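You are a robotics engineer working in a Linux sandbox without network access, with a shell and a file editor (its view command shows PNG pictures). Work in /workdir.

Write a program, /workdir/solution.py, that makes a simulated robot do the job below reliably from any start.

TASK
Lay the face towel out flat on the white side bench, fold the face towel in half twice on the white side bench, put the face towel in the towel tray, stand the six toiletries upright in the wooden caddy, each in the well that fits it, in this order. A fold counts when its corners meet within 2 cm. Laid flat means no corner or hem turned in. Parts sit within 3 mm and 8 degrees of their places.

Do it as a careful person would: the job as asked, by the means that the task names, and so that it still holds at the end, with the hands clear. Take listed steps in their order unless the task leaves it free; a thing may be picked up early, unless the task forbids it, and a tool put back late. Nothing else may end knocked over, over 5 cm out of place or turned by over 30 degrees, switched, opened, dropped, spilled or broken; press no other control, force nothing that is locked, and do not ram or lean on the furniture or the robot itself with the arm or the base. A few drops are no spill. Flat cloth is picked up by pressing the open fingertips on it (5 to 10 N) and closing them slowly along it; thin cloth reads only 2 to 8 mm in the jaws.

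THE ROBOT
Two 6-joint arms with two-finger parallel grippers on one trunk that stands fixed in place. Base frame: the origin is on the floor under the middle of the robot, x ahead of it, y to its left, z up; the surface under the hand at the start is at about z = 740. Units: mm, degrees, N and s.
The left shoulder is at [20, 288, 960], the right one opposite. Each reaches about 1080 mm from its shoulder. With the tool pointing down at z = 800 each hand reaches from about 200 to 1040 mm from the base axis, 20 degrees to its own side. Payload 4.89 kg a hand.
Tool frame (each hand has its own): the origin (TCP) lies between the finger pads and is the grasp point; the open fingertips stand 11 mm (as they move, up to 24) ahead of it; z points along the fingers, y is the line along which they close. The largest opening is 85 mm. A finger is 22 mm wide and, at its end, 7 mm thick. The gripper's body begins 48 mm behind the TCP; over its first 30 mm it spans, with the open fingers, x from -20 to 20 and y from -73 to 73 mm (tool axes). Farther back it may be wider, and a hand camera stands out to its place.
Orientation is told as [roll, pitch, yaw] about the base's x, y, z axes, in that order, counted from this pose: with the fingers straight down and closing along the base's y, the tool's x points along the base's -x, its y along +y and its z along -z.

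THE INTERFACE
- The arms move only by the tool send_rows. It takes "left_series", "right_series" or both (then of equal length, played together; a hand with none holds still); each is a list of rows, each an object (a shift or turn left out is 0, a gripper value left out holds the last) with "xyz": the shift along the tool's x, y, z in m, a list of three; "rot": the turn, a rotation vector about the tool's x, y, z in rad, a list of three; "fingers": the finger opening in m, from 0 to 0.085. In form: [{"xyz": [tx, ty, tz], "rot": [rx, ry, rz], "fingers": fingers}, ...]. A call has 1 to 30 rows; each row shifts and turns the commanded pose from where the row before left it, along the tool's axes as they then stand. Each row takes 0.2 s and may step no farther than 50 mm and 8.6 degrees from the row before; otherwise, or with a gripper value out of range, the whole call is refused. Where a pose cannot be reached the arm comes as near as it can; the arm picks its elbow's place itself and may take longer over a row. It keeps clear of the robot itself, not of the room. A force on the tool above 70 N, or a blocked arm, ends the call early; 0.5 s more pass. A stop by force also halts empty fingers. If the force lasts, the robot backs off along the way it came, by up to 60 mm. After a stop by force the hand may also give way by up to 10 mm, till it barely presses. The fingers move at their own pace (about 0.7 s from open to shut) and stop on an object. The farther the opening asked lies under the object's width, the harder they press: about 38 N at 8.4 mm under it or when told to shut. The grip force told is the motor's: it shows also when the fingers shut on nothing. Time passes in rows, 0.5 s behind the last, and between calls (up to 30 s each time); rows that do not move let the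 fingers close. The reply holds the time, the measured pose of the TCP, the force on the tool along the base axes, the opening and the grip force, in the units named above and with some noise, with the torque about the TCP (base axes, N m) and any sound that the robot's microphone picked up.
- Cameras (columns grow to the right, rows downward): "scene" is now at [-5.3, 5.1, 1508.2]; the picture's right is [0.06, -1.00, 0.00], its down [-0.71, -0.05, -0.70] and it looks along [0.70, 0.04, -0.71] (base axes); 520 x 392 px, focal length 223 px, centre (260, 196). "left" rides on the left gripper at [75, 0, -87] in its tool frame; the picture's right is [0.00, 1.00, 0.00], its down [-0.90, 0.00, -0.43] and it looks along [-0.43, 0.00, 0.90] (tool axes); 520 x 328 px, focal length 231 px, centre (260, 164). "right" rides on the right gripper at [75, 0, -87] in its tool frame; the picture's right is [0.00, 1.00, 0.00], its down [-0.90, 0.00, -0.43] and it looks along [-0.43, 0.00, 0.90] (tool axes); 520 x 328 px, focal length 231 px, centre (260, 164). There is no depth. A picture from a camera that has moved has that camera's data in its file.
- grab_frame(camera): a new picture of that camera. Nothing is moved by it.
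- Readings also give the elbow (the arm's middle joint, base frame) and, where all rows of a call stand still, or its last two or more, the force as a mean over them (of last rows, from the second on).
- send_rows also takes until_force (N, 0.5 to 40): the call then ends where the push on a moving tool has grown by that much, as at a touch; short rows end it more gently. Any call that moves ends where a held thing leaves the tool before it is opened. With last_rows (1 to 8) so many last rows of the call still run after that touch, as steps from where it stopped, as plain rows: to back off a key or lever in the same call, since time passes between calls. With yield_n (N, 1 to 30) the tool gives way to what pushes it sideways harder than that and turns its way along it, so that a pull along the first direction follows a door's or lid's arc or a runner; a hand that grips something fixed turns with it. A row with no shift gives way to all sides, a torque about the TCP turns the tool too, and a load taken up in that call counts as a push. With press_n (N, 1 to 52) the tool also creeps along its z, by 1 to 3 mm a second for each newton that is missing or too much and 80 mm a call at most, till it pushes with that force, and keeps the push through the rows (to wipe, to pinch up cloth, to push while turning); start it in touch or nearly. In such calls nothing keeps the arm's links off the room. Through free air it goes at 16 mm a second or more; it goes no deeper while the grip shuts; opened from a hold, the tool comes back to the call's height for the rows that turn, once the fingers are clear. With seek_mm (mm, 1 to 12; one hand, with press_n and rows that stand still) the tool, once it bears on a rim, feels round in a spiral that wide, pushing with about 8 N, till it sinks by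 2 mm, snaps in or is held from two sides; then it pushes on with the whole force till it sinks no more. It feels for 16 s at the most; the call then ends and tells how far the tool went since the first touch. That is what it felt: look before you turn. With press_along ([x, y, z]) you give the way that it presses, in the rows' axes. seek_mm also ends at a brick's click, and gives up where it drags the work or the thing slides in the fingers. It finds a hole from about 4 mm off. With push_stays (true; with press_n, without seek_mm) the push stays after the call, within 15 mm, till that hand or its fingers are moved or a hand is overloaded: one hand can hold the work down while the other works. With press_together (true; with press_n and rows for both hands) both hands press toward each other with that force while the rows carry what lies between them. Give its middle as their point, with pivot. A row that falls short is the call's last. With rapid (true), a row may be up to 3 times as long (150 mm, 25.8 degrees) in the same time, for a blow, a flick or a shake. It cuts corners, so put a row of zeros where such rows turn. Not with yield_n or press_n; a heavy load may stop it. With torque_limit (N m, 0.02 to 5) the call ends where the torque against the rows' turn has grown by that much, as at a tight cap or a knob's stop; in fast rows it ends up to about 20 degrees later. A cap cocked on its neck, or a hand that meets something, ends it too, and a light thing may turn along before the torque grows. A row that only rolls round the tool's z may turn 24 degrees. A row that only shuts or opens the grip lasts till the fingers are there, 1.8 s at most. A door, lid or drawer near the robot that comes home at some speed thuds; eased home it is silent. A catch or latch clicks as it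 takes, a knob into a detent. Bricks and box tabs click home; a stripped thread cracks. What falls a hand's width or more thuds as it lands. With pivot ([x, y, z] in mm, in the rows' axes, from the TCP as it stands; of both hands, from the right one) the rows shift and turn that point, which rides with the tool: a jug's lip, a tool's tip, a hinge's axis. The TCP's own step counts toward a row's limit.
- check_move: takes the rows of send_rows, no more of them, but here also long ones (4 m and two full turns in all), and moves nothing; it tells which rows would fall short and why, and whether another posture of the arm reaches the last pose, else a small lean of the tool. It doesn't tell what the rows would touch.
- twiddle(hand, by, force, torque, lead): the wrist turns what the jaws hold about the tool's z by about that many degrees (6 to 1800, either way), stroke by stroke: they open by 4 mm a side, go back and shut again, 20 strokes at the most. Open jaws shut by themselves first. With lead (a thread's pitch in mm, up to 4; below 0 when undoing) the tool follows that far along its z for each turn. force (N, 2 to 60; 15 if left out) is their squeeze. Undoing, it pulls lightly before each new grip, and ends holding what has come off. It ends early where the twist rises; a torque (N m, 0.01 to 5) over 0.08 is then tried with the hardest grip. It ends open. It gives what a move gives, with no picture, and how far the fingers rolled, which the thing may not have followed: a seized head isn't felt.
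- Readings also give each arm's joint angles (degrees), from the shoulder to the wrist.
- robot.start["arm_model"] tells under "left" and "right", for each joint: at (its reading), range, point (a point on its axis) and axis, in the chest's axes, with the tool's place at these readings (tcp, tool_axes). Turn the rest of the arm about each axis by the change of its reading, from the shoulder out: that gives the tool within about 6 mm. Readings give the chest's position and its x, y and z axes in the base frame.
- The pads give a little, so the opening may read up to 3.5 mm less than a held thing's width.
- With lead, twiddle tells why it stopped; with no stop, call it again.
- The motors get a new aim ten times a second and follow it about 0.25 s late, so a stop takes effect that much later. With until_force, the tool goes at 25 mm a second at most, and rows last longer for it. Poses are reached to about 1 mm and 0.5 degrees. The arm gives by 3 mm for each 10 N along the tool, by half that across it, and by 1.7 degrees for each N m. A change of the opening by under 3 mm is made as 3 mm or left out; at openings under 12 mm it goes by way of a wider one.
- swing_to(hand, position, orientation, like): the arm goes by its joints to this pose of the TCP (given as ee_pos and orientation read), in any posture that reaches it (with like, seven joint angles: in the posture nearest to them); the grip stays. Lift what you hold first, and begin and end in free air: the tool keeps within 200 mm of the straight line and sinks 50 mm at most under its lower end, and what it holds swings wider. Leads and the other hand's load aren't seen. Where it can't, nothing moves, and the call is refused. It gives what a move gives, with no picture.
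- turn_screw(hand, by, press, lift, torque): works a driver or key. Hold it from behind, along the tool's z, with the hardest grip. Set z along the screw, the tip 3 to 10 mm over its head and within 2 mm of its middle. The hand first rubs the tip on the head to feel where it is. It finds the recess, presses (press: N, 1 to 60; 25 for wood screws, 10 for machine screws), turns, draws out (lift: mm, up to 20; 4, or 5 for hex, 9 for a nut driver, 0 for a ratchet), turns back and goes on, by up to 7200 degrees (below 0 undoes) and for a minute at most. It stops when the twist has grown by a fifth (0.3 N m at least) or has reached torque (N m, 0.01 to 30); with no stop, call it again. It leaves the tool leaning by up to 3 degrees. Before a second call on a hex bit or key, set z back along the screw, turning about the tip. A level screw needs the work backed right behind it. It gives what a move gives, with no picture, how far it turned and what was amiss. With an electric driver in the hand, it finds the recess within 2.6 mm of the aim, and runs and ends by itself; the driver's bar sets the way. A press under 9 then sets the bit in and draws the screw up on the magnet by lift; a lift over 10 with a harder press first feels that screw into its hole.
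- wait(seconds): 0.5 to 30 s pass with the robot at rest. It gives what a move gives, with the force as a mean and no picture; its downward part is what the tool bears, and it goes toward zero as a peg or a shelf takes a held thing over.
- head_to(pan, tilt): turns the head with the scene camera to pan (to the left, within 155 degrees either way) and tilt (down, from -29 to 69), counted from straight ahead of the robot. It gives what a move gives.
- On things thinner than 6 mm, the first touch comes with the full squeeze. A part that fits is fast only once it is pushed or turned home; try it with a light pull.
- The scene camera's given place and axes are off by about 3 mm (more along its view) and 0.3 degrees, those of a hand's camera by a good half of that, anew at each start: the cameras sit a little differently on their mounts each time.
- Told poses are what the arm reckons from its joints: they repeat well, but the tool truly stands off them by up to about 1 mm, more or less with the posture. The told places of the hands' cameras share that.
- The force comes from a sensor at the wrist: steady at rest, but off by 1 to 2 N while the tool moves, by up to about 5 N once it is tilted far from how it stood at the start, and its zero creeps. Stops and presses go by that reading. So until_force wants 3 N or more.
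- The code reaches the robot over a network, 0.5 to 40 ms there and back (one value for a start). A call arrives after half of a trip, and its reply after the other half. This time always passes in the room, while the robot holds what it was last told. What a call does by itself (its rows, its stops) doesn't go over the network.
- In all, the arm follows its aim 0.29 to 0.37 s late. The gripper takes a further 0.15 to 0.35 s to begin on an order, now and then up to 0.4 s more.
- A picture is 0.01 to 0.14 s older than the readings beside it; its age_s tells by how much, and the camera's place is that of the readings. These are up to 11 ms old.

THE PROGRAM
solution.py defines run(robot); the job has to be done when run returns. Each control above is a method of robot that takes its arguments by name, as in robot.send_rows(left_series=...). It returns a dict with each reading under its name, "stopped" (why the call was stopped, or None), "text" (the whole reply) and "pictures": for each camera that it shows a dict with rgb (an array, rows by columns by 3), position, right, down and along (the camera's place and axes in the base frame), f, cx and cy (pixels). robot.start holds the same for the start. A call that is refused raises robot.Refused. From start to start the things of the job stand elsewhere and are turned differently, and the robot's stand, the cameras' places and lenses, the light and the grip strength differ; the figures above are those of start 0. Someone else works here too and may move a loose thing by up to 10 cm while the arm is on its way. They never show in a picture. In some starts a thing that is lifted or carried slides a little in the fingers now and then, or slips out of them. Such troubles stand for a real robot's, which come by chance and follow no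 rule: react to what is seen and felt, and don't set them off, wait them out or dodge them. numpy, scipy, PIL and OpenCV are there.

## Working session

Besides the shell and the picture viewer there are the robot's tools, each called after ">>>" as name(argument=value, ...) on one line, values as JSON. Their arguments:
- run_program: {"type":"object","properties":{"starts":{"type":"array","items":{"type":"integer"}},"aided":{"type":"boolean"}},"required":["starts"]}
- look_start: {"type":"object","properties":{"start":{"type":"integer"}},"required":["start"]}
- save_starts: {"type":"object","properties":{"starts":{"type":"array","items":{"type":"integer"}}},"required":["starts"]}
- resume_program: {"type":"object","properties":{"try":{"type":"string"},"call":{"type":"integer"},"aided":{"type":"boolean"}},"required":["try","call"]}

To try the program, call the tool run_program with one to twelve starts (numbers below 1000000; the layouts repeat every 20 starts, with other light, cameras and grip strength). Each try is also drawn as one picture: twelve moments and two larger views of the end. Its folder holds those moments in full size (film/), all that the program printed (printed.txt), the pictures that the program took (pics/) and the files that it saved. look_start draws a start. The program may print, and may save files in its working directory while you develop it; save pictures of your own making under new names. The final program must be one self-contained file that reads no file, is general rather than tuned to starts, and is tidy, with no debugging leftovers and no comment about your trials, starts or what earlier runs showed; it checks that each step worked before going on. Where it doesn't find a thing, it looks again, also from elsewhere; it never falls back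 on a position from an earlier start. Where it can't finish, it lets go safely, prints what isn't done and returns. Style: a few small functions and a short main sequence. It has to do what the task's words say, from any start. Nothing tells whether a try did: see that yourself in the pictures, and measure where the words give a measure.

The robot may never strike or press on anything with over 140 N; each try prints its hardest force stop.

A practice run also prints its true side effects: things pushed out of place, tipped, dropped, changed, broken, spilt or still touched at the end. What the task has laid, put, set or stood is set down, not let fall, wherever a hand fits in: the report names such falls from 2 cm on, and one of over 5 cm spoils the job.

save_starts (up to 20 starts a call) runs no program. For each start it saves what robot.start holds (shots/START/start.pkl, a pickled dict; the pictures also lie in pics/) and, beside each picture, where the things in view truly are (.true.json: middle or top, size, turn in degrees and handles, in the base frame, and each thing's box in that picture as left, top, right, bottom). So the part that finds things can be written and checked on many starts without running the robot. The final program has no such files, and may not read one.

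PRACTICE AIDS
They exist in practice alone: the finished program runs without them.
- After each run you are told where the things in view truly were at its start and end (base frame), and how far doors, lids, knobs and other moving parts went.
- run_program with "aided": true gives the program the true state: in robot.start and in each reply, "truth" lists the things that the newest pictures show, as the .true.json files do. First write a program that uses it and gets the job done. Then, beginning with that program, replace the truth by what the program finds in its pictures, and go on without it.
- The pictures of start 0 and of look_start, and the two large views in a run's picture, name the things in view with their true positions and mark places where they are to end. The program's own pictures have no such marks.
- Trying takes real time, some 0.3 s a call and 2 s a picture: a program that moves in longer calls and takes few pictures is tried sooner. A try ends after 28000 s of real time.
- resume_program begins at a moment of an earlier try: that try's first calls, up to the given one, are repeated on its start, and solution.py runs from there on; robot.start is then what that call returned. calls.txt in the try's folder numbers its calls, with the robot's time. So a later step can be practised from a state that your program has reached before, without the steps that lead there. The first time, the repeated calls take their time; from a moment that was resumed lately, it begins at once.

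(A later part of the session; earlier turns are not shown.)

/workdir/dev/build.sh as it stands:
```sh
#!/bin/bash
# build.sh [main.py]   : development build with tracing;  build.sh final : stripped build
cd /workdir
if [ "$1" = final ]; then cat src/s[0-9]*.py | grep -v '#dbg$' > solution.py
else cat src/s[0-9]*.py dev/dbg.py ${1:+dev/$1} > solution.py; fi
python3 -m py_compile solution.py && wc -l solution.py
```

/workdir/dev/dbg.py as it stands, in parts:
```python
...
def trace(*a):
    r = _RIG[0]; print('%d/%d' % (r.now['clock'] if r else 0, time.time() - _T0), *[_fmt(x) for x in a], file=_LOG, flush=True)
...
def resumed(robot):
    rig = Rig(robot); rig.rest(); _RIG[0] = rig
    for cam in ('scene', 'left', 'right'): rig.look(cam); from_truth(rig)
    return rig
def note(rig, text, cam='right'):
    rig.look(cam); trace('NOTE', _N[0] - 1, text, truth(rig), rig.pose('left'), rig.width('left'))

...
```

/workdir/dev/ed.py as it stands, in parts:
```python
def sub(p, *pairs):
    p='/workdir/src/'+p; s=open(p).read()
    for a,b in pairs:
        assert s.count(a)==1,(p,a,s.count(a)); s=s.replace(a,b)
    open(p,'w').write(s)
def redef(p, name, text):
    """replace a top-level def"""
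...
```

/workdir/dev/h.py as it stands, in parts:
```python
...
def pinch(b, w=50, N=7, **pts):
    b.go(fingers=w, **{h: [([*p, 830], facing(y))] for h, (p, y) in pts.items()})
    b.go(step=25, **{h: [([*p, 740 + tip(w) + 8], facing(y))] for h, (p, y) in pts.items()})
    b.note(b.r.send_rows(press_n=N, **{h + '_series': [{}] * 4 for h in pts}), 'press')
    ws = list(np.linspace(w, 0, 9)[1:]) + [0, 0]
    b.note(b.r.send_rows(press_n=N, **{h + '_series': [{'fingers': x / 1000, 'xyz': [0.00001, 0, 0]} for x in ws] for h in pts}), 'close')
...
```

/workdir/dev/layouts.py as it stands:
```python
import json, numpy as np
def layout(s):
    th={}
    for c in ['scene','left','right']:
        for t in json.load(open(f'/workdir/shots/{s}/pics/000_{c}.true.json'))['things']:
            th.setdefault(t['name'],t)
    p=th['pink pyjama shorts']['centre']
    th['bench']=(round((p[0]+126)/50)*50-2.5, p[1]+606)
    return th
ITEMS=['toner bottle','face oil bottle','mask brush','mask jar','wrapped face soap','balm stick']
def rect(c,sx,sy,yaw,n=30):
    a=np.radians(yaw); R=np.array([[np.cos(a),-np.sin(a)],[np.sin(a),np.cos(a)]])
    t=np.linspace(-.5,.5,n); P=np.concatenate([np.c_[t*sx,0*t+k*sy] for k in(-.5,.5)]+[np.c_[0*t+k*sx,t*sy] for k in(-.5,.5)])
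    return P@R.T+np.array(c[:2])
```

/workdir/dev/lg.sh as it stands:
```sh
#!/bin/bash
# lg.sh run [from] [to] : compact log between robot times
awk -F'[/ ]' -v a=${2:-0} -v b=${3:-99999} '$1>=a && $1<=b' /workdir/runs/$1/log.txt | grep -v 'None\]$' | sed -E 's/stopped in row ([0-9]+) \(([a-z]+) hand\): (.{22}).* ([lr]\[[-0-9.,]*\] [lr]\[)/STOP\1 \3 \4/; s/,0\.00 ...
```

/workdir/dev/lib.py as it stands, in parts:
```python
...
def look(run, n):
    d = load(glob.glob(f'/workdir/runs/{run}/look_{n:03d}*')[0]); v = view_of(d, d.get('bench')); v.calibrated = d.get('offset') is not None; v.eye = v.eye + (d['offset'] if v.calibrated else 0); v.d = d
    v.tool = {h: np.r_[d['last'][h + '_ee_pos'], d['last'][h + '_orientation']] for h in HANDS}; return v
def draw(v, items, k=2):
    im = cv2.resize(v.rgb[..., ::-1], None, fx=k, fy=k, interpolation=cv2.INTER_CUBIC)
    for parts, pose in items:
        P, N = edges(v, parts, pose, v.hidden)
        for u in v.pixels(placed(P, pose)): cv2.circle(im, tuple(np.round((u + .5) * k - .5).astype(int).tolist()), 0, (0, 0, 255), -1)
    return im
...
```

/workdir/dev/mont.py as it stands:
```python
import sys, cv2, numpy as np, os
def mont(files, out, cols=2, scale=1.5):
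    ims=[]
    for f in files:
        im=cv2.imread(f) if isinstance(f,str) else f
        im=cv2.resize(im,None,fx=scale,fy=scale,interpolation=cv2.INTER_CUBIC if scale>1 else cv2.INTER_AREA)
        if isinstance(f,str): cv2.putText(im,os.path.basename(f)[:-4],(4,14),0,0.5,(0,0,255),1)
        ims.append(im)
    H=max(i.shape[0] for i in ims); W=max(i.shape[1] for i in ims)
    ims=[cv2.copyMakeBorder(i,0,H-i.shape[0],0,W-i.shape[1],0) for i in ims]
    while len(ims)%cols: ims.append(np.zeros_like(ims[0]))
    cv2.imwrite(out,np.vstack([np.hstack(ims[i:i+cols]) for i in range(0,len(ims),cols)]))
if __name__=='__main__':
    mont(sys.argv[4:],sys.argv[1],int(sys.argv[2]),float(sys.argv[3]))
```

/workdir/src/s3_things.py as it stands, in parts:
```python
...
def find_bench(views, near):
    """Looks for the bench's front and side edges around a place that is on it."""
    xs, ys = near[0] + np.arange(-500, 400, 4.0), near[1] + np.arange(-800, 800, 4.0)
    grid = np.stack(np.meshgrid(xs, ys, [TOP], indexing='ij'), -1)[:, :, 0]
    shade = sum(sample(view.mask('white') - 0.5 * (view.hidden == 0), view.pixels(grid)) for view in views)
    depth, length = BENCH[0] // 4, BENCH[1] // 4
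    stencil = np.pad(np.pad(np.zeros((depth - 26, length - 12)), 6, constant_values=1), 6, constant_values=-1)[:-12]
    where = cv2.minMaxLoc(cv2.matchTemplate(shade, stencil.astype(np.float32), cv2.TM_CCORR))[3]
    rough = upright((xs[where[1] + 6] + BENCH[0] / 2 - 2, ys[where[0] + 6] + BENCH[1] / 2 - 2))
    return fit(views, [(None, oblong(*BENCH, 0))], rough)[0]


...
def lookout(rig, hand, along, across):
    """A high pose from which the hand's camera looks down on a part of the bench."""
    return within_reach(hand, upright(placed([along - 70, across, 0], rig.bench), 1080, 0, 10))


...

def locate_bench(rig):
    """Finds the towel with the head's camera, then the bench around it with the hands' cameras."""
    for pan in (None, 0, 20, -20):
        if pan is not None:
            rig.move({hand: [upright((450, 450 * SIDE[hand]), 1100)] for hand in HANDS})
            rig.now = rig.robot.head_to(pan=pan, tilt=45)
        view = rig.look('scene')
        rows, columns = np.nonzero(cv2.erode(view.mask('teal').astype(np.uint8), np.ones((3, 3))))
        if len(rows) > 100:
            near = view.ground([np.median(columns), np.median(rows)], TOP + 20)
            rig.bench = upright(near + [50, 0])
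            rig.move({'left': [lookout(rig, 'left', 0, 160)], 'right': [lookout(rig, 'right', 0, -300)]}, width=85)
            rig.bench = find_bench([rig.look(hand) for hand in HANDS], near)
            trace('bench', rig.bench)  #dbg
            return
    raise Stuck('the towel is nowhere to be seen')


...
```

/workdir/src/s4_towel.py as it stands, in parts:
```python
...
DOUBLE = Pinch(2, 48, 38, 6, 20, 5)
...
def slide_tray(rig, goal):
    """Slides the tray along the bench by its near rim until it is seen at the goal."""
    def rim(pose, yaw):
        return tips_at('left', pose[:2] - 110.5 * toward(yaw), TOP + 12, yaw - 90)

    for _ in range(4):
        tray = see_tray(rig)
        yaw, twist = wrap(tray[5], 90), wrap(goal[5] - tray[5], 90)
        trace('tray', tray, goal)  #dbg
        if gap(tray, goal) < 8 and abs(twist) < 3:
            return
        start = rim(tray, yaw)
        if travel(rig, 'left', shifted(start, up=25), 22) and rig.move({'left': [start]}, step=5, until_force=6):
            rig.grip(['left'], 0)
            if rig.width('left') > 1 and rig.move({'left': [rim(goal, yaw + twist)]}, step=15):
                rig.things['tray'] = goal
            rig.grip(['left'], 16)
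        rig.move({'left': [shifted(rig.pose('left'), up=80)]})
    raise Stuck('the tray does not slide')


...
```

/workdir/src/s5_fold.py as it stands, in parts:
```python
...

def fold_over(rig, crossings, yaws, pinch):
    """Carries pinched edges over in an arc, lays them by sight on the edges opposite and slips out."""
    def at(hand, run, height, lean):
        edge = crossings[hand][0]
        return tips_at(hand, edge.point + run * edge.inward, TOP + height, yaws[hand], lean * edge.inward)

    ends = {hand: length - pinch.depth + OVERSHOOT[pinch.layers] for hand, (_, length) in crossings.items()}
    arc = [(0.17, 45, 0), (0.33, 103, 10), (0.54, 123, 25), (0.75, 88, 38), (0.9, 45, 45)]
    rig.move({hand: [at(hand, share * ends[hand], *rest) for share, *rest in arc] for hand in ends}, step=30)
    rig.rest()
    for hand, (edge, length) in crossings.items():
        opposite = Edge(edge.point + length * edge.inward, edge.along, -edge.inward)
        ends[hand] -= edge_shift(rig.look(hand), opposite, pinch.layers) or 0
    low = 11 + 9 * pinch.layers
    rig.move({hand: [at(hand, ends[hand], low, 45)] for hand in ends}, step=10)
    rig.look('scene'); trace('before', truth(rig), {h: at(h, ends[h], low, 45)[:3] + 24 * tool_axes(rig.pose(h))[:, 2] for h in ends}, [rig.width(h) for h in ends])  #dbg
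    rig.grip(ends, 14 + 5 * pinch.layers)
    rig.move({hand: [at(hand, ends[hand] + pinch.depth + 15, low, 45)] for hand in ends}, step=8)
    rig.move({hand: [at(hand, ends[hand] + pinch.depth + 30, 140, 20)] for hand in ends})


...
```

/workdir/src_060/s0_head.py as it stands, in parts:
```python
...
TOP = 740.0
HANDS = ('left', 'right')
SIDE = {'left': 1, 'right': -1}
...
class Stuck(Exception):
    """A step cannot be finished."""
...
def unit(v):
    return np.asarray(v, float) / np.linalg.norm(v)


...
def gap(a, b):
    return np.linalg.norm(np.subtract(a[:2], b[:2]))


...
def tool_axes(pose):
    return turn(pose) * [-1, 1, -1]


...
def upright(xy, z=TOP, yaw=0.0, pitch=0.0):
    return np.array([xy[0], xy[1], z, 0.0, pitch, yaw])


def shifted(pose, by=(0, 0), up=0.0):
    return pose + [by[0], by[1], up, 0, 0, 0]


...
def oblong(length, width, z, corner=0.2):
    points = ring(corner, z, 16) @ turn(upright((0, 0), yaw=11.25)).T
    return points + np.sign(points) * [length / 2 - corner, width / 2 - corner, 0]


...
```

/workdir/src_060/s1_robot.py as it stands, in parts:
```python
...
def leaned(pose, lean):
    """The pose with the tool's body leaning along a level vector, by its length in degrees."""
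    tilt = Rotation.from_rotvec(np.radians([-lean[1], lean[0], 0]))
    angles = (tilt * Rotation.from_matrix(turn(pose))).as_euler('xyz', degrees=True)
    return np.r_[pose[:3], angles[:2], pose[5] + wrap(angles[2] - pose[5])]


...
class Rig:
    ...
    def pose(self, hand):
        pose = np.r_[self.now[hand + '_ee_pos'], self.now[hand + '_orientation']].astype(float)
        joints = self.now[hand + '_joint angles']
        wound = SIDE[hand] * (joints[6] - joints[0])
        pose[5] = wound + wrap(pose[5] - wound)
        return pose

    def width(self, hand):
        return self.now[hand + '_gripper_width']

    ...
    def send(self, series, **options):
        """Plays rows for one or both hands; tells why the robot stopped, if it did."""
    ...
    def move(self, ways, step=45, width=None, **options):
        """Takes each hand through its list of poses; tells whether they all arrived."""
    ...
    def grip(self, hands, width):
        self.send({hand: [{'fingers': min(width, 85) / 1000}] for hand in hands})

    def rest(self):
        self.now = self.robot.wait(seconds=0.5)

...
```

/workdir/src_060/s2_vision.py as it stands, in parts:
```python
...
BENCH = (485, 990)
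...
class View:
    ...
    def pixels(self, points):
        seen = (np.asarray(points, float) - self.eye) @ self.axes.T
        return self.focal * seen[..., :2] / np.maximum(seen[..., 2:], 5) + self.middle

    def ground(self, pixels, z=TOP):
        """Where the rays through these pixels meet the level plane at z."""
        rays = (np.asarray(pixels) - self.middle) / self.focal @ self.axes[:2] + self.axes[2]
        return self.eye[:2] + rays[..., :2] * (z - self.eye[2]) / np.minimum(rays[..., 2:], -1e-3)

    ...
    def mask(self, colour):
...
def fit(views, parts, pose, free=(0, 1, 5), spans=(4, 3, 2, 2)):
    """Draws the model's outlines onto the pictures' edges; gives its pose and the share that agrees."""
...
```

View /workdir/runs/066_start213/film.png

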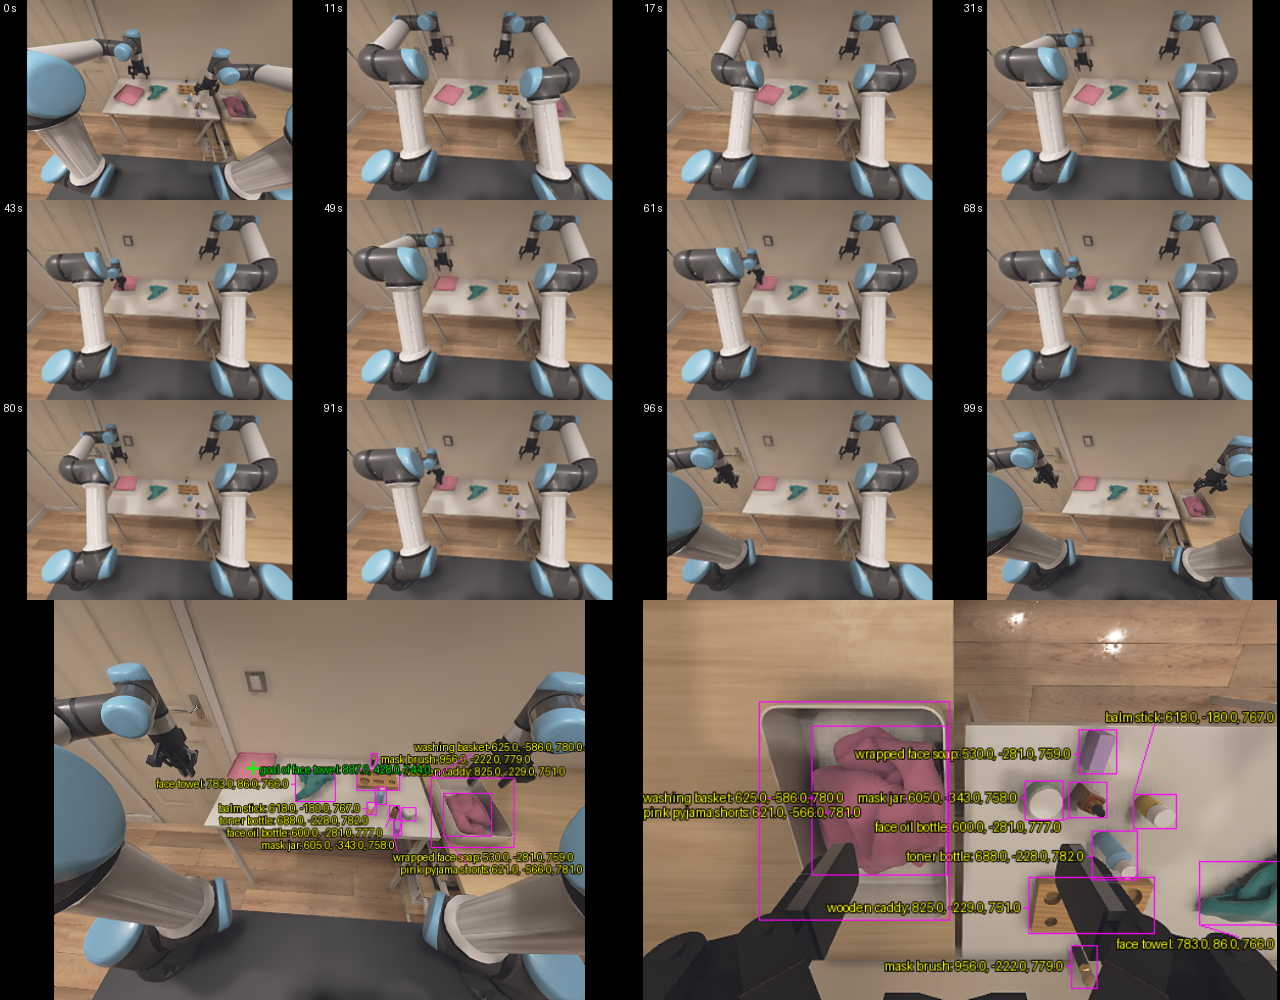

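```bash
cd /workdir/dev; cat > w6.py <<'E'
from lib import *
ims=[]
for n in (1,2):
    v=look('066_start213',n)
    ims.append(draw(v,[([(None,oblong(*BENCH,0))],upright((799,43)))],1))
    ims.append((v.mask('white')[...,None]*np.array([255,255,255])).astype(np.uint8))
mont(ims,'/workdir/v/m.png',2,1)
E
python3 w6.py
```

```text
(no output)
```

View /workdir/v/m.png

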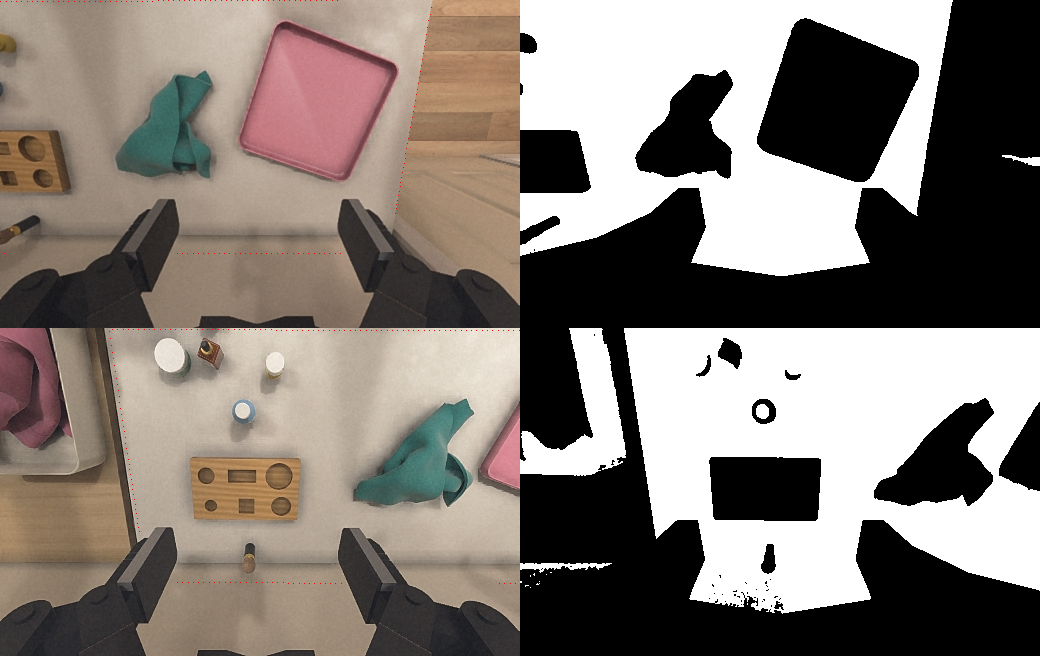

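```bash
cd /workdir; python3 - <<'E'
import sys; sys.path.insert(0,'dev')
from ed import *
redef('s3_things.py','locate_bench','''
def glimpse_towel(rig):
    """The towel's rough place, as the head's camera sees it."""
    for pan in (None, 0, 20, -20):
        if pan is not None:
            rig.move({hand: [upright((450, 450 * SIDE[hand]), 1100)] for hand in HANDS})
            rig.now = rig.robot.head_to(pan=pan, tilt=45)
        view = rig.look('scene')
        rows, columns = np.nonzero(cv2.erode(view.mask('teal').astype(np.uint8), np.ones((3, 3))))
        if len(rows) > 100:
            return view.ground([np.median(columns), np.median(rows)], TOP + 20)
    raise Stuck('the towel is nowhere to be seen')


def locate_bench(rig):
    """Looks down on the front of the bench that the towel lies on, until two looks agree on its place."""
    near, before = glimpse_towel(rig), None
    rig.bench = upright(near + [50, 0])
    for _ in range(5):
        rig.move({'left': [lookout(rig, 'left', -70, 200)], 'right': [lookout(rig, 'right', -70, -300)]}, width=85)
        rig.bench = find_bench([rig.look(hand) for hand in HANDS], near)
        trace('bench', rig.bench)  #dbg
        if before is not None and gap(before, rig.bench) < 12:
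            return
        before = rig.bench
    raise Stuck('the edges of the bench cannot be made out')
''')
sub('s3_things.py',("    return fit(views, [(None, oblong(*BENCH, 0))], rough)[0]","    return fit(views, [(None, oblong(*BENCH, 0))], rough, spans=(7, 4, 3, 2, 2))[0]"))
sub('s4_towel.py',("rig.move({'left': [rim(goal, yaw + twist)]}, step=15):","rig.move({'left': [rim(goal, yaw + twist)]}, step=15, until_force=15):"))
E
cd dev; python3 t7.py 0 '066_*' | cut -c1-150 | grep -v ' home \|round stack\|front strip'; cd ..; for r in runs/066_*; do echo "${r:14} $(grep -c gripped $r/log.txt)g $(grep -c lowered $r/log.txt)l $(grep -c ' aside' $r/log.txt)a $(grep -c 'held thing left' $r/log.txt)s $(grep 'stage stowed home' $r/log.txt | cut -d/ -f1)"; done | tr '\n' ';'
```

```text
204 0.72 0.98fla 0.52str 0.27sta 0.26sta 0.26sto 0.26sto
   _left stack [161,156,162,160] 4.1 w 10.5 [[-9,-3],[-5,2],[-2,-7]] spread 9
   _tray stowed [164,155,156,158] 2.2 w 10.5 [[2,-2],[0,-5],[-2,8]] spread 13
205 0.81 1.0fla 0.51str 0.34 0.39 0.39 0.39 0.39 0.39 0.31 0.94 1.0fla 0.52str 0.26sta 0.26sta 0.27sto 0.27sto
   _left None [207,151,218,173] 9.8 w 7.1 [[5,113],[-5,3],[-14,74]] spread 113
   _left stack [160,161,169,168] 5.4 w 6.8 [[3,3],[7,12],[3,6]] spread 14
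   _tray stowed [168,161,162,164] 9.6 w 12.1 [[-2,-2],[-4,-10],[3,3]] spread 15
206 0.9 1.0fla 0.51str 0.27sta 0.27sta 0.27sto 0.27sto
   _left stack [162,163,171,165] 7.3 w 7.0 [[-4,-2],[3,9],[-4,0]] spread 13
   _tray stowed [168,162,162,160] 7.6 w 11.3 [[2,0],[-6,-10],[2,1]] spread 14
207 0.95 1.0fla 0.51str 0.26sta 0.26sta 0.26sto 0.26sto
   _left stack [159,161,166,165] 6.0 w 8.4 [[-7,-1],[2,4],[-7,-2]] spread 11
   _tray stowed [167,160,156,161] 6.6 w 10.4 [[3,-1],[-5,-4],[2,5]] spread 11
210 0.76 0.97 1.0fla 0.51str 0.27sta 0.26sta 0.26sto 0.26sto
   _left stack [164,159,162,159] 4.5 w 9.2 [[-7,-1],[-5,5],[-4,-3]] spread 8
   _tray stowed [162,157,160,163] 4.5 w 8.8 [[3,-1],[3,-4],[5,7]] spread 11
213 
215 0.9 0.89 1.0fla 0.51str 0.26sta 0.26sta 0.26sto 0.27sto
   _left stack [160,154,163,161] 3.9 w 10.0 [[-3,0],[0,4],[4,-1]] spread 7
   _tray stowed [163,158,158,160] 3.7 w 9.2 [[0,-2],[-2,-5],[1,5]] spread 10
216 0.7 1.0fla 0.51str 0.26sta 0.26sta 0.26sto 0.26sto
   _left stack [161,158,161,158] 3.0 w 9.9 [[-7,-4],[-5,-1],[-1,-8]] spread 8
   _tray stowed [164,158,156,160] 2.9 w 8.0 [[3,0],[1,-3],[2,9]] spread 12
220 0.72 0.91 1.0fla 0.52str 0.26 0.34 0.47 1.0fla 0.52str 0.26sta 0.26sta 0.26sto 0.27sto
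   _left None [156,157,174,162] 6.2 w 8.3 [[3,-3],[8,14],[3,2]] spread 18
   _left stack [161,162,162,162] 6.3 w 9.6 [[8,1],[9,4],[-1,-6]] spread 14
   _tray stowed [163,157,159,164] 8.2 w 8.8 [[-9,1],[-8,-3],[3,7]] spread 15
223 0.8 0.9 0.99fla 0.51str 0.34 0.39 0.52str 0.53 0.53 0.62 0.61 0.37 0.82 1.0fla 0.52str 0.27sta 0.26sta 0.27sto 0.26sto
   _left None [213,155,214,169] 4.9 w 8.5 [[2,13],[-2,119],[-2,119]] spread 119
   _left stack [156,159,167,161] 4.4 w 9.2 [[6,0],[5,4],[4,-3]] spread 7
   _tray stowed [162,158,158,163] 8.2 w 8.8 [[-5,-1],[-3,-4],[2,8]] spread 13
229 0.97 0.98fla 0.51str 0.26sta 0.26sta 0.26sto 0.26sto
   _left stack [160,159,165,158] 5.0 w 9.1 [[9,-1],[1,6],[10,1]] spread 11
   _tray stowed [167,153,159,163] 3.9 w 10.1 [[-10,0],[-2,-9],[-5,0]] spread 12
239 0.83 1.0fla 0.52str 0.27sta 0.27sta 0.27sto 0.27sto
   _left stack [161,160,169,164] 5.6 w 7.6 [[-4,-3],[1,9],[-1,0]] spread 13
   _tray stowed [165,162,161,162] 6.8 w 12.0 [[2,1],[-2,-8],[4,5]] spread 14
204 6g 6l 0a 0s 309;205 7g 6l 0a 1s 559;206 6g 6l 0a 0s 318;207 6g 6l 0a 0s 316;210 6g 6l 0a 0s 371;213 0g 0l 0a 0s ;215 6g 6l 0a 0s 338;216 7g 6l 0a 0s 305;220 6g 6l 0a 0s 555;223 6g 11l 0a 0s 834;229 6g 6l 0a 0s 326;239 6g 6l 0a 0s 323;
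```

```bash
cd /workdir; for s in 205 223; do awk '/stage strip/{f=1} f' runs/066_start$s/log.txt | head -18 | grep -E 'pinched|before|edge|towel|stopped' | cut -c1-200; done; grep -n 'stage strip' runs/066_start205/log.txt runs/066_start223/log.txt runs/065_start119/log.txt| head; dev/lg.sh 066_start223 0 99999 | grep -n lowered | head -12; for r in 066_start205 066_start223 065_start119; do t=$(grep -m1 'stage strip' runs/$r/log.txt | cut -d/ -f1); awk -v t=$t '$2>=t && $2<t+24' runs/$r/calls.txt | cut -c1-60 | tr '\n' ';'; echo; done
```

```text
196/529 edge 9 -1.0
202/548 pinched left 7.1 [641,11.1,766,19.5,-0.20,0.40] [0.40,-2.5,5.4] None
206/569 edge 9 5.5
208/575 before ([[565,300,752],[573,308,770],[573,259,789],[570,299,746]],0.25,801) l[638,270,769] [6.5]
241/648 edge 9 -0.50
248/669 pinched left 8.5 [595,-34.2,766,19.4,-0.10,0.00] [-1.0,-0.20,6.0] None
253/691 edge 9 7.0
254/698 before ([[530,209,789],[520,252,743],[519,256,749],[523,258,768]],0.25,793) l[596,226,769] [8.2]
runs/066_start205/log.txt:194:189/522 stage strip fold_toward_front True
runs/066_start205/log.txt:469:431/1163 stage strip fold_toward_front True
runs/066_start223/log.txt:230:234/640 stage strip fold_toward_front True
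runs/066_start223/log.txt:330:350/968 stage strip 0
runs/066_start223/log.txt:650:706/1911 stage strip fold_toward_front True
runs/065_start119/log.txt:205:188/678 stage strip fold_toward_front True
runs/065_start119/log.txt:481:473/1844 stage strip fold_toward_front True
792:879 lowered [0,0] [-0.57,-0.02,0.40] [0.00,0.80,0.10]
815:907 lowered [0,0] [0.92,-0.57,0.02] [0.00,0.80,0.70]
849:943 lowered [0,0] [-0.58,-0.18,0.39] [-0.50,0.80,0.20]
872:970 lowered [0,0] [-0.71,-0.36,13.0] [-0.10,0.60,-0.40]
876:973 lowered [1.0,-0.40] [-0.14,0.34,13.3] [-0.50,0.50,0.80]
880:976 lowered [-1.0,0.40] [-0.18,0.34,13.4] [-0.70,0.30,0.60]
884:979 lowered [0.40,1.0] [-0.61,0.41,13.5] [-0.40,0.50,1.0]
888:982 lowered [-0.40,-1.0] [-0.81,0.27,13.2] [-0.70,0.40,-0.20]
898:992 lowered [0,0] [-0.03,-0.28,0.35] [-0.20,0.70,0.70]
922:1016 lowered [0,0] [0.68,0.26,0.64] [-0.20,0.40,0.60]
944:1041 lowered [0,0] [0.18,0.04,-0.53] [-0.50,0.60,0.50]
115 189.5 s wait;116 189.5 s grab_frame;117 189.5 s grab_frame;118 192.0 s send_rows;119 195.1 s send_rows;120 196.1 s wait;121 196.1 s grab_frame;122 197.3 s send_rows;123 202.1 s send_rows;124 205.7 s send_rows;125 206.7 s wait;126 206.7 s grab_frame;127 208.0 s send_rows;128 208.0 s grab_frame;129 209.2 s send_rows;130 211.2 s send_rows;131 212.6 s send_rows;
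133 234.3 s wait;134 234.4 s grab_frame;135 234.4 s grab_frame;136 238.1 s send_rows;137 240.4 s send_rows;138 241.4 s wait;139 241.5 s grab_frame;140 243.8 s send_rows;141 248.6 s send_rows;142 252.3 s send_rows;143 253.3 s wait;144 253.3 s grab_frame;145 254.6 s send_rows;146 254.7 s grab_frame;147 255.9 s send_rows;
115 188.6 s wait;116 188.7 s grab_frame;117 188.7 s grab_frame;118 191.0 s send_rows;119 193.3 s send_rows;120 194.3 s wait;121 194.3 s grab_frame;122 195.8 s send_rows;123 200.6 s send_rows;124 204.2 s send_rows;125 205.3 s wait;126 205.3 s grab_frame;127 206.6 s send_rows;128 206.6 s grab_frame;129 207.8 s send_rows;130 209.9 s send_rows;131 211.3 s send_rows;
```

```bash
cd /workdir; cat > dev/m_x.py <<'E'
def run(robot):
    rig = resumed(robot); p = rig.pose('left')
    rig.move({'right': [np.array([p[0] - 150, p[1] - 20, 800, 0, -52, 0.])]}); rig.rest(); note(rig, 'held')
    rig.grip(['left'], 24); note(rig, 'open')
    for k in range(1, 5):
        rig.move({'left': [shifted(p, [0, 53 * k / 4])]}, step=8); note(rig, 'slip')
    rig.move({'left': [np.r_[p[:3] + [0, 60, 117], -20, 0, p[5]]]}); note(rig, 'up'); rig.rest(); note(rig, 'end')
E
dev/build.sh m_x.py; cat dev/v3.py
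```

```text
1584 solution.py
from lib import *
ims=[]
for r in sorted(x for a in sys.argv[1:] for x in glob.glob('/workdir/runs/'+a)):
  run=r.split('/')[-1]
  for l in open(r+'/log.txt'):
    w=l.split()
    if w[1]=='TRIAL': print(run,*w[2:])
    if w[1]=='NOTE':
        v=look(run,int(w[2])); c=np.round(v.pixels(v.tool['left'][:3]-[0,0,85])).astype(int); k=1.3
        M=np.array([[-k,0,k*(c[0]+70)],[0,-k,k*(c[1]+85)]]); im=cv2.warpAffine(v.rgb[...,::-1],M,(int(140*k),int(170*k)),flags=cv2.INTER_CUBIC)
        im=np.clip((im/255.)**0.7*280,0,255).astype(np.uint8); cv2.putText(im,run[:3]+' '+w[-1],(2,12),0,.5,(0,0,255)); ims.append(im)
mont(ims,'/workdir/v/m.png',6,1)
```

>>> resume_program(try="066_start205", call=128, aided=true)

```text
start 205: the program ran to its end; ended at 222 s after 21 calls; force stops 0; side effects: none; picture: runs/067_start205/film.png
truly, at the start (base frame, mm): face towel middle [722.0, 146.0, 764.0], its own corners [[765.0, 256.0, 743.0], [738.0, 124.0, 742.0], [797.0, 161.0, 753.0], [582.0, 192.0, 743.0]], 23% lying open; white side bench top [797.0, 90.0, 740.0], turned 90.0 degrees; towel tray top [852.0, 427.0, 744.0], turned -95.0 degrees; wooden caddy middle [861.0, -177.0, 751.0], turned 47.0 degrees; toner bottle middle [629.0, -190.0, 782.0], turned 90.0 degrees; face oil bottle middle [668.0, -247.0, 777.0], turned -163.0 degrees; mask brush middle [893.0, -328.0, 779.0], turned 154.0 degrees; mask jar middle [729.0, -344.0, 758.0], turned 43.0 degrees; wrapped face soap middle [604.0, -323.0, 759.0], turned 164.0 degrees; balm stick middle [618.0, -380.0, 767.0], turned 48.0 degrees; pink pyjama shorts middle [671.0, -516.0, 781.0], its own corners (two of the hem, then the upper outer ends) [[627.0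, -501.0, 745.0], [635.0, -612.0, 746.0], [748.0, -616.0, 745.0], [770.0, -487.0, 747.0]], the middle of its top edge [699.0, -582.0, 745.0], 17% lying open; washing basket middle [675.0, -536.0, 780.0], turned -90.0 degrees
truly, at the end (base frame, mm): face towel middle [641.0, 307.0, 752.0], its own corners [[563.0, 318.0, 749.0], [572.0, 432.0, 746.0], [557.0, 397.0, 755.0], [568.0, 314.0, 743.0]], 34% lying open; white side bench top [797.0, 90.0, 740.0], turned 90.0 degrees; wooden caddy middle [861.0, -177.0, 751.0], turned 47.0 degrees; toner bottle middle [629.0, -190.0, 782.0], turned 90.0 degrees; face oil bottle middle [668.0, -247.0, 777.0], turned -163.0 degrees; mask brush middle [893.0, -328.0, 779.0], turned 154.0 degrees; mask jar middle [729.0, -344.0, 758.0], turned 43.0 degrees; wrapped face soap middle [604.0, -323.0, 759.0], turned 164.0 degrees; balm stick middle [618.0, -380.0, 767.0], turned 48.0 degrees; towel tray middle [908.0, 489.0, 751.0], turned -90.0 degrees
truly, parts that move: light switch rocker turns from -7 (shut) to 7 (open) degrees: 7 at the start, 7 to 7 on the way, 7 at the end
```

```bash
cd /workdir/dev; cat > v4.py <<'E'
from lib import *
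ims=[]
for r in sorted(x for a in sys.argv[2:] for x in glob.glob('/workdir/runs/'+a)):
  run=r.split('/')[-1]; c=None
  for l in open(r+'/log.txt'):
    w=l.split()
    if w[1]=='TRIAL': print(run,*w[2:])
    if w[1]=='NOTE':
        print(*w[3:5],w[-1])
        v=look(run,int(w[2])); k=1.15
        if c is None: c=np.round(v.pixels(v.tool['left'][:3]+[0,20,10])).astype(int)
        M=np.array([[-k,0,k*(c[0]+130)],[0,-k,k*(c[1]+90)]]); im=cv2.warpAffine(v.rgb[...,::-1],M,(int(260*k),int(170*k)),flags=cv2.INTER_CUBIC)
        im=np.clip((im/255.)**0.7*280,0,255).astype(np.uint8); cv2.putText(im,run[:3]+' '+w[3],(2,12),0,.5,(0,0,255)); ims.append(im)
mont(ims,'/workdir/v/m.png',int(sys.argv[1]),1)
E
python3 v4.py 4 '067_*'
```

```text
held ([[565,300,752],[573,308,770],[573,259,789],[570,299,746]],0.25,801) 6.5
open ([[565,300,752],[572,309,763],[571,276,791],[570,299,746]],0.26,791) 23.6
slip ([[565,300,752],[570,311,762],[570,296,781],[569,299,746]],0.26,783) 23.6
slip ([[565,301,751],[570,324,763],[570,310,781],[569,299,745]],0.26,782) 23.6
slip ([[565,301,750],[571,337,763],[571,324,782],[569,300,744]],0.29,782) 23.6
slip ([[564,311,749],[570,349,762],[571,337,779],[569,310,743]],0.29,781) 23.6
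up ([[563,318,749],[574,372,787],[556,322,799],[568,314,743]],0.28,799) 23.6
end ([[563,318,749],[572,432,746],[557,397,755],[568,314,743]],0.34,777) 23.6
```

View /workdir/v/m.png

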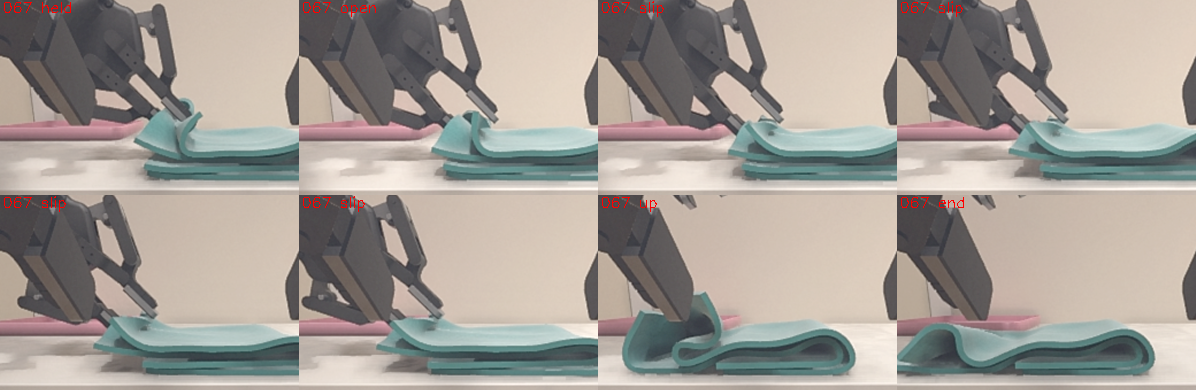

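```bash
cd /workdir; cat > dev/m_x.py <<'E'
def run(robot):
    rig = resumed(robot); p = rig.pose('left')
    rig.move({'right': [np.array([p[0] - 110, p[1] + 10, 790, 0, -45, 0.])]}); rig.rest(); note(rig, 'held', 'left')
    rig.grip(['left'], 24); note(rig, 'open', 'left')
    rig.move({'left': [shifted(p, [0, 20])]}, step=8); note(rig, 'slip', 'left')
    rig.grip(['left'], 45); note(rig, 'wide', 'left')
    rig.move({'left': [shifted(p, [0, 20], 20)]}, step=8); note(rig, 'up', 'left'); note(rig, 'up')
    rig.move({'left': [shifted(p, [0, 20], 45)]}, step=8); note(rig, 'up', 'left'); note(rig, 'up')
E
dev/build.sh m_x.py; cat > dev/v5.py <<'E'
from lib import *
ims=[]
for r in sorted(x for a in sys.argv[2:] for x in glob.glob('/workdir/runs/'+a)):
  run=r.split('/')[-1]
  for l in open(r+'/log.txt'):
    w=l.split()
    if w[1]=='NOTE':
        print(*w[3:5],w[-1])
        v=look(run,int(w[2])); k=1.3 if np.linalg.norm(v.eye-v.tool['left'][:3])<120 else 1.8
        c=np.round(v.pixels(v.tool['left'][:3]+15*tool_axes(v.tool['left'])[:,2])).astype(int)
        M=np.array([[-k,0,k*c[0]+150],[0,-k,k*c[1]+110]]); im=cv2.warpAffine(v.rgb[...,::-1],M,(300,240),flags=cv2.INTER_CUBIC)
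        im=np.clip((im/255.)**0.7*280,0,255).astype(np.uint8); cv2.putText(im,run[:3]+' '+w[3],(2,12),0,.5,(0,0,255)); ims.append(im)
mont(ims,'/workdir/v/m.png',int(sys.argv[1]),1)
E
```

```text
1585 solution.py
```

>>> resume_program(try="066_start205", call=128, aided=true)

```text
start 205: the program ran to its end; ended at 221 s after 19 calls; force stops 0; side effects: none; picture: runs/068_start205/film.png
truly, at the start (base frame, mm): face towel middle [722.0, 146.0, 764.0], its own corners [[765.0, 256.0, 743.0], [738.0, 124.0, 742.0], [797.0, 161.0, 753.0], [582.0, 192.0, 743.0]], 23% lying open; white side bench top [797.0, 90.0, 740.0], turned 90.0 degrees; towel tray top [852.0, 427.0, 744.0], turned -95.0 degrees; wooden caddy middle [861.0, -177.0, 751.0], turned 47.0 degrees; toner bottle middle [629.0, -190.0, 782.0], turned 90.0 degrees; face oil bottle middle [668.0, -247.0, 777.0], turned -163.0 degrees; mask brush middle [893.0, -328.0, 779.0], turned 154.0 degrees; mask jar middle [729.0, -344.0, 758.0], turned 43.0 degrees; wrapped face soap middle [604.0, -323.0, 759.0], turned 164.0 degrees; balm stick middle [618.0, -380.0, 767.0], turned 48.0 degrees; pink pyjama shorts middle [671.0, -516.0, 781.0], its own corners (two of the hem, then the upper outer ends) [[627.0, -501.0, 745.0], [635.0, -612.0, 746.0], [748.0, -616.0, 745.0], [770.0, -487.0, 747.0]], the middle of its top edge [699.0, -582.0, 745.0], 17% lying open; washing basket middle [675.0, -536.0, 780.0], turned -90.0 degrees
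truly, at the end (base frame, mm): face towel middle [642.0, 233.0, 753.0], its own corners [[565.0, 300.0, 750.0], [569.0, 317.0, 755.0], [569.0, 311.0, 764.0], [569.0, 299.0, 744.0]], 26% lying open; white side bench top [797.0, 90.0, 740.0], turned 90.0 degrees; towel tray top [908.0, 489.0, 744.0], turned -90.0 degrees; wooden caddy middle [861.0, -177.0, 751.0], turned 47.0 degrees; toner bottle middle [629.0, -190.0, 782.0], turned 90.0 degrees; face oil bottle middle [668.0, -247.0, 777.0], turned -163.0 degrees; mask brush middle [893.0, -328.0, 779.0], turned 154.0 degrees; mask jar middle [729.0, -344.0, 758.0], turned 43.0 degrees; wrapped face soap middle [604.0, -323.0, 759.0], turned 164.0 degrees; balm stick middle [618.0, -380.0, 767.0], turned 48.0 degrees; towel tray middle [908.0, 489.0, 751.0], turned -90.0 degrees
```

```bash
cd /workdir/dev; python3 v5.py 4 '068_*'
```

```text
held ([[565,300,752],[573,308,770],[573,259,789],[570,299,746]],0.25,801) 6.5
open ([[565,300,752],[572,309,763],[571,276,791],[570,299,746]],0.26,791) 23.6
slip ([[565,300,752],[570,317,763],[571,303,782],[569,299,746]],0.26,782) 23.6
wide ([[565,300,751],[570,317,756],[570,311,765],[569,299,744]],0.26,775) 44.9
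up ([[565,300,752],[571,316,765],[570,309,770],[569,299,745]],0.25,782) 44.9
up ([[565,300,752],[571,316,766],[570,309,771],[569,299,745]],0.25,782) 44.9
up ([[565,300,750],[569,317,755],[569,311,764],[569,299,744]],0.26,775) 44.9
up ([[565,300,750],[569,317,755],[569,311,764],[569,299,744]],0.26,775) 44.9
```

View /workdir/v/m.png

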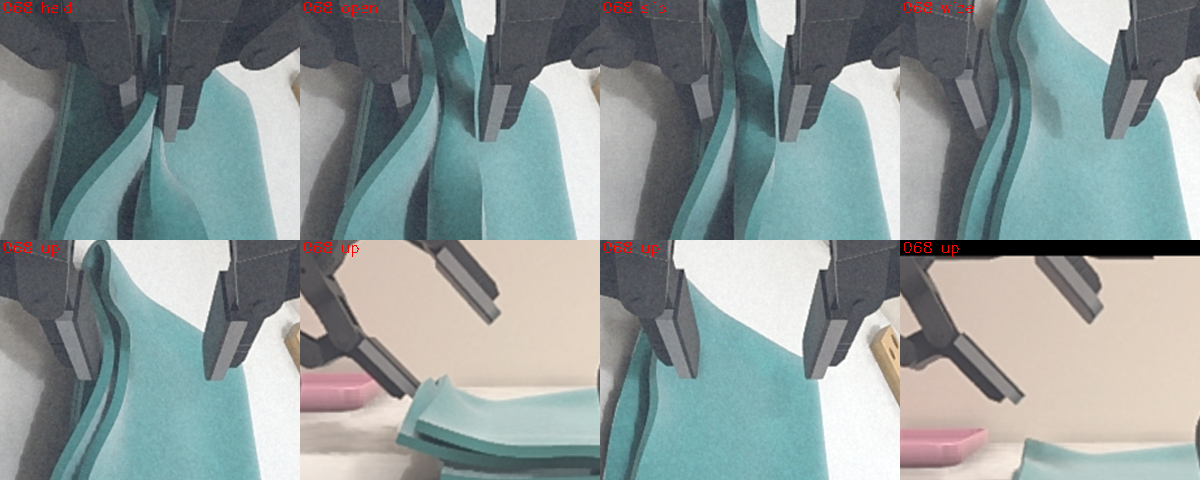

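```bash
cd /workdir; python3 - <<'E'
import sys; sys.path.insert(0,'dev')
from ed import *
redef('s4_towel.py','let_go','''
def opening_rows(rig, hand, opening, way):
    """Rows that open the jaws slowly while the tool goes this way with one finger, so that the other stays put."""
    widths = np.linspace(min(rig.width(hand), opening), opening, 6)
    step = way @ tool_axes(rig.pose(hand)) * (widths[1] - widths[0]) / 2000
    return [{'fingers': width / 1000, 'xyz': step.tolist()} for width in widths[1:]]


def let_go(rig, hands, onward, opening=50):
    """Pins the cloth with the trailing finger and opens the leading one, so that the edge unrolls forward."""
    rig.send({hand: [{}] * 3 + opening_rows(rig, hand, opening, np.r_[onward, 0]) + [{}] * 2 for hand in hands},
             press_n=3)
    rig.move({hand: [shifted(rig.pose(hand), up=up) for up in (25, 120)] for hand in hands}, step=25)
''')
sub('s5_fold.py',('''    rig.grip(ends, 14 + 5 * pinch.layers)
    rig.move({hand: [at(hand, ends[hand] + pinch.depth + 15, low, 45)] for hand in ends}, step=8)
    rig.move({hand: [at(hand, ends[hand] + pinch.depth + 30, 140, 20)] for hand in ends})
''','''    slip_out(rig, {hand: edge.inward for hand, (edge, _) in crossings.items()}, pinch)
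'''),('''def fold_over(rig''','''def slip_out(rig, onward, pinch):
    """Opens leaning jaws, lifts the upper finger off the cloth and draws the lower one out from under it."""
    rig.grip(onward, 14 + 5 * pinch.layers)
    rig.send({hand: opening_rows(rig, hand, 50, unit([*-way, 1])) for hand, way in onward.items()})
    rig.move({hand: [shifted(rig.pose(hand), (pinch.depth + 15) * way)] for hand, way in onward.items()}, step=8)
    rig.move({hand: [leaned(shifted(rig.pose(hand), 15 * way, 110), -25 * way)] for hand, way in onward.items()})


def fold_over(rig'''))
E
cat > dev/m_x.py <<'E'
def run(robot):
    rig = resumed(robot); p = rig.pose('left')
    slip_out(rig, {'left': unit(-tool_axes(p)[:2, 2])}, DOUBLE); rig.rest(); note(rig, 'end', 'left')
E
dev/build.sh m_x.py
```

```text
1589 solution.py
```

>>> resume_program(try="066_start205", call=128, aided=true)

```text
start 205: the program ran to its end; ended at 216 s after 10 calls; force stops 0; side effects: none; picture: runs/069_start205/film.png
truly, at the start (base frame, mm): face towel middle [722.0, 146.0, 764.0], its own corners [[765.0, 256.0, 743.0], [738.0, 124.0, 742.0], [797.0, 161.0, 753.0], [582.0, 192.0, 743.0]], 23% lying open; white side bench top [797.0, 90.0, 740.0], turned 90.0 degrees; towel tray top [852.0, 427.0, 744.0], turned -95.0 degrees; wooden caddy middle [861.0, -177.0, 751.0], turned 47.0 degrees; toner bottle middle [629.0, -190.0, 782.0], turned 90.0 degrees; face oil bottle middle [668.0, -247.0, 777.0], turned -163.0 degrees; mask brush middle [893.0, -328.0, 779.0], turned 154.0 degrees; mask jar middle [729.0, -344.0, 758.0], turned 43.0 degrees; wrapped face soap middle [604.0, -323.0, 759.0], turned 164.0 degrees; balm stick middle [618.0, -380.0, 767.0], turned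 48.0 degrees; pink pyjama shorts middle [671.0, -516.0, 781.0], its own corners (two of the hem, then the upper outer ends) [[627.0, -501.0, 745.0], [635.0, -612.0, 746.0], [748.0, -616.0, 745.0], [770.0, -487.0, 747.0]], the middle of its top edge [699.0, -582.0, 745.0], 17% lying open; washing basket middle [675.0, -536.0, 780.0], turned -90.0 degrees
truly, at the end (base frame, mm): face towel middle [642.0, 229.0, 753.0], its own corners [[565.0, 300.0, 750.0], [570.0, 310.0, 757.0], [569.0, 302.0, 765.0], [569.0, 299.0, 744.0]], 27% lying open; white side bench top [797.0, 90.0, 740.0], turned 90.0 degrees; wooden caddy middle [861.0, -177.0, 751.0], turned 47.0 degrees; toner bottle middle [629.0, -190.0, 782.0], turned 90.0 degrees; face oil bottle middle [668.0, -247.0, 777.0], turned -163.0 degrees; mask brush middle [893.0, -328.0, 779.0], turned 154.0 degrees; mask jar middle [729.0, -344.0, 758.0], turned 43.0 degrees; wrapped face soap middle [604.0, -323.0, 759.0], turned 164.0 degrees; balm stick middle [618.0, -380.0, 767.0], turned 48.0 degrees; pink pyjama shorts middle [671.0, -516.0, 781.0], its own corners (two of the hem, then the upper outer ends) [[627.0, -501.0, 745.0], [635.0, -612.0, 746.0], [748.0, -616.0, 745.0], [770.0, -487.0, 747.0]], the middle of its top edge [699.0, -582.0, 745.0], 17% lying open; washing basket middle [675.0, -536.0, 780.0], turned -90.0 degrees; towel tray middle [908.0, 489.0, 751.0], turned -90.0 degrees
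```

>>> resume_program(try="066_start223", call=146, aided=true)

```text
start 223: the program ran to its end; ended at 263 s after 10 calls; force stops 0; side effects: none; picture: runs/070_start223/film.png
truly, at the start (base frame, mm): face towel middle [696.0, 48.0, 763.0], its own corners [[782.0, 131.0, 745.0], [707.0, 14.0, 744.0], [763.0, 14.0, 758.0], [584.0, 152.0, 743.0]], 24% lying open; towel tray top [715.0, 317.0, 744.0], turned -93.0 degrees; wooden caddy middle [845.0, -333.0, 751.0], turned 69.0 degrees; toner bottle middle [554.0, -411.0, 782.0], turned 21.0 degrees; face oil bottle middle [548.0, -347.0, 777.0], turned -160.0 degrees; mask brush middle [714.0, -237.0, 779.0], turned -75.0 degrees; mask jar middle [673.0, -420.0, 758.0], turned 98.0 degrees; wrapped face soap middle [665.0, -162.0, 759.0], turned 151.0 degrees; balm stick middle [576.0, -176.0, 767.0], turned 95.0 degrees; pink pyjama shorts middle [621.0, -566.0, 781.0], its own corners (two of the hem, then the upper outer ends) [[577.0, -551.0, 745.0], [585.0, -662.0, 746.0], [698.0, -666.0, 745.0], [721.0, -537.0, 747.0]], the middle of its top edge [649.0, -632.0, 745.0], 17% lying open; washing basket middle [625.0, -586.0, 780.0], turned -90.0 degrees; towel tray middle [715.0, 317.0, 751.0], turned -93.0 degrees
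truly, at the end (base frame, mm): face towel middle [595.0, 182.0, 752.0], its own corners [[527.0, 258.0, 763.0], [520.0, 252.0, 743.0], [519.0, 256.0, 749.0], [522.0, 259.0, 756.0]], 26% lying open; white side bench top [747.0, 40.0, 740.0], turned 90.0 degrees; towel tray top [862.0, 440.0, 744.0], turned -90.0 degrees; wooden caddy middle [845.0, -333.0, 751.0], turned 69.0 degrees; toner bottle middle [554.0, -411.0, 782.0], turned 21.0 degrees; face oil bottle middle [548.0, -347.0, 777.0], turned -160.0 degrees; mask brush middle [714.0, -237.0, 779.0], turned -75.0 degrees; mask jar middle [673.0, -420.0, 758.0], turned 98.0 degrees; wrapped face soap middle [665.0, -162.0, 759.0], turned 151.0 degrees; balm stick middle [576.0, -176.0, 767.0], turned 95.0 degrees; pink pyjama shorts middle [621.0, -566.0, 781.0], its own corners (two of the hem, then the upper outer ends) [[577.0, -551.0, 745.0], [585.0, -662.0, 746.0], [698.0, -666.0, 745.0], [721.0, -537.0, 747.0]], the middle of its top edge [649.0, -632.0, 745.0], 17% lying open; washing basket middle [625.0, -586.0, 780.0], turned -90.0 degrees; towel tray middle [862.0, 440.0, 751.0], turned -90.0 degrees
truly, parts that move: light switch rocker turns from -7 (shut) to 7 (open) degrees: 7 at the start, 7 to 7 on the way, 7 at the end
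```

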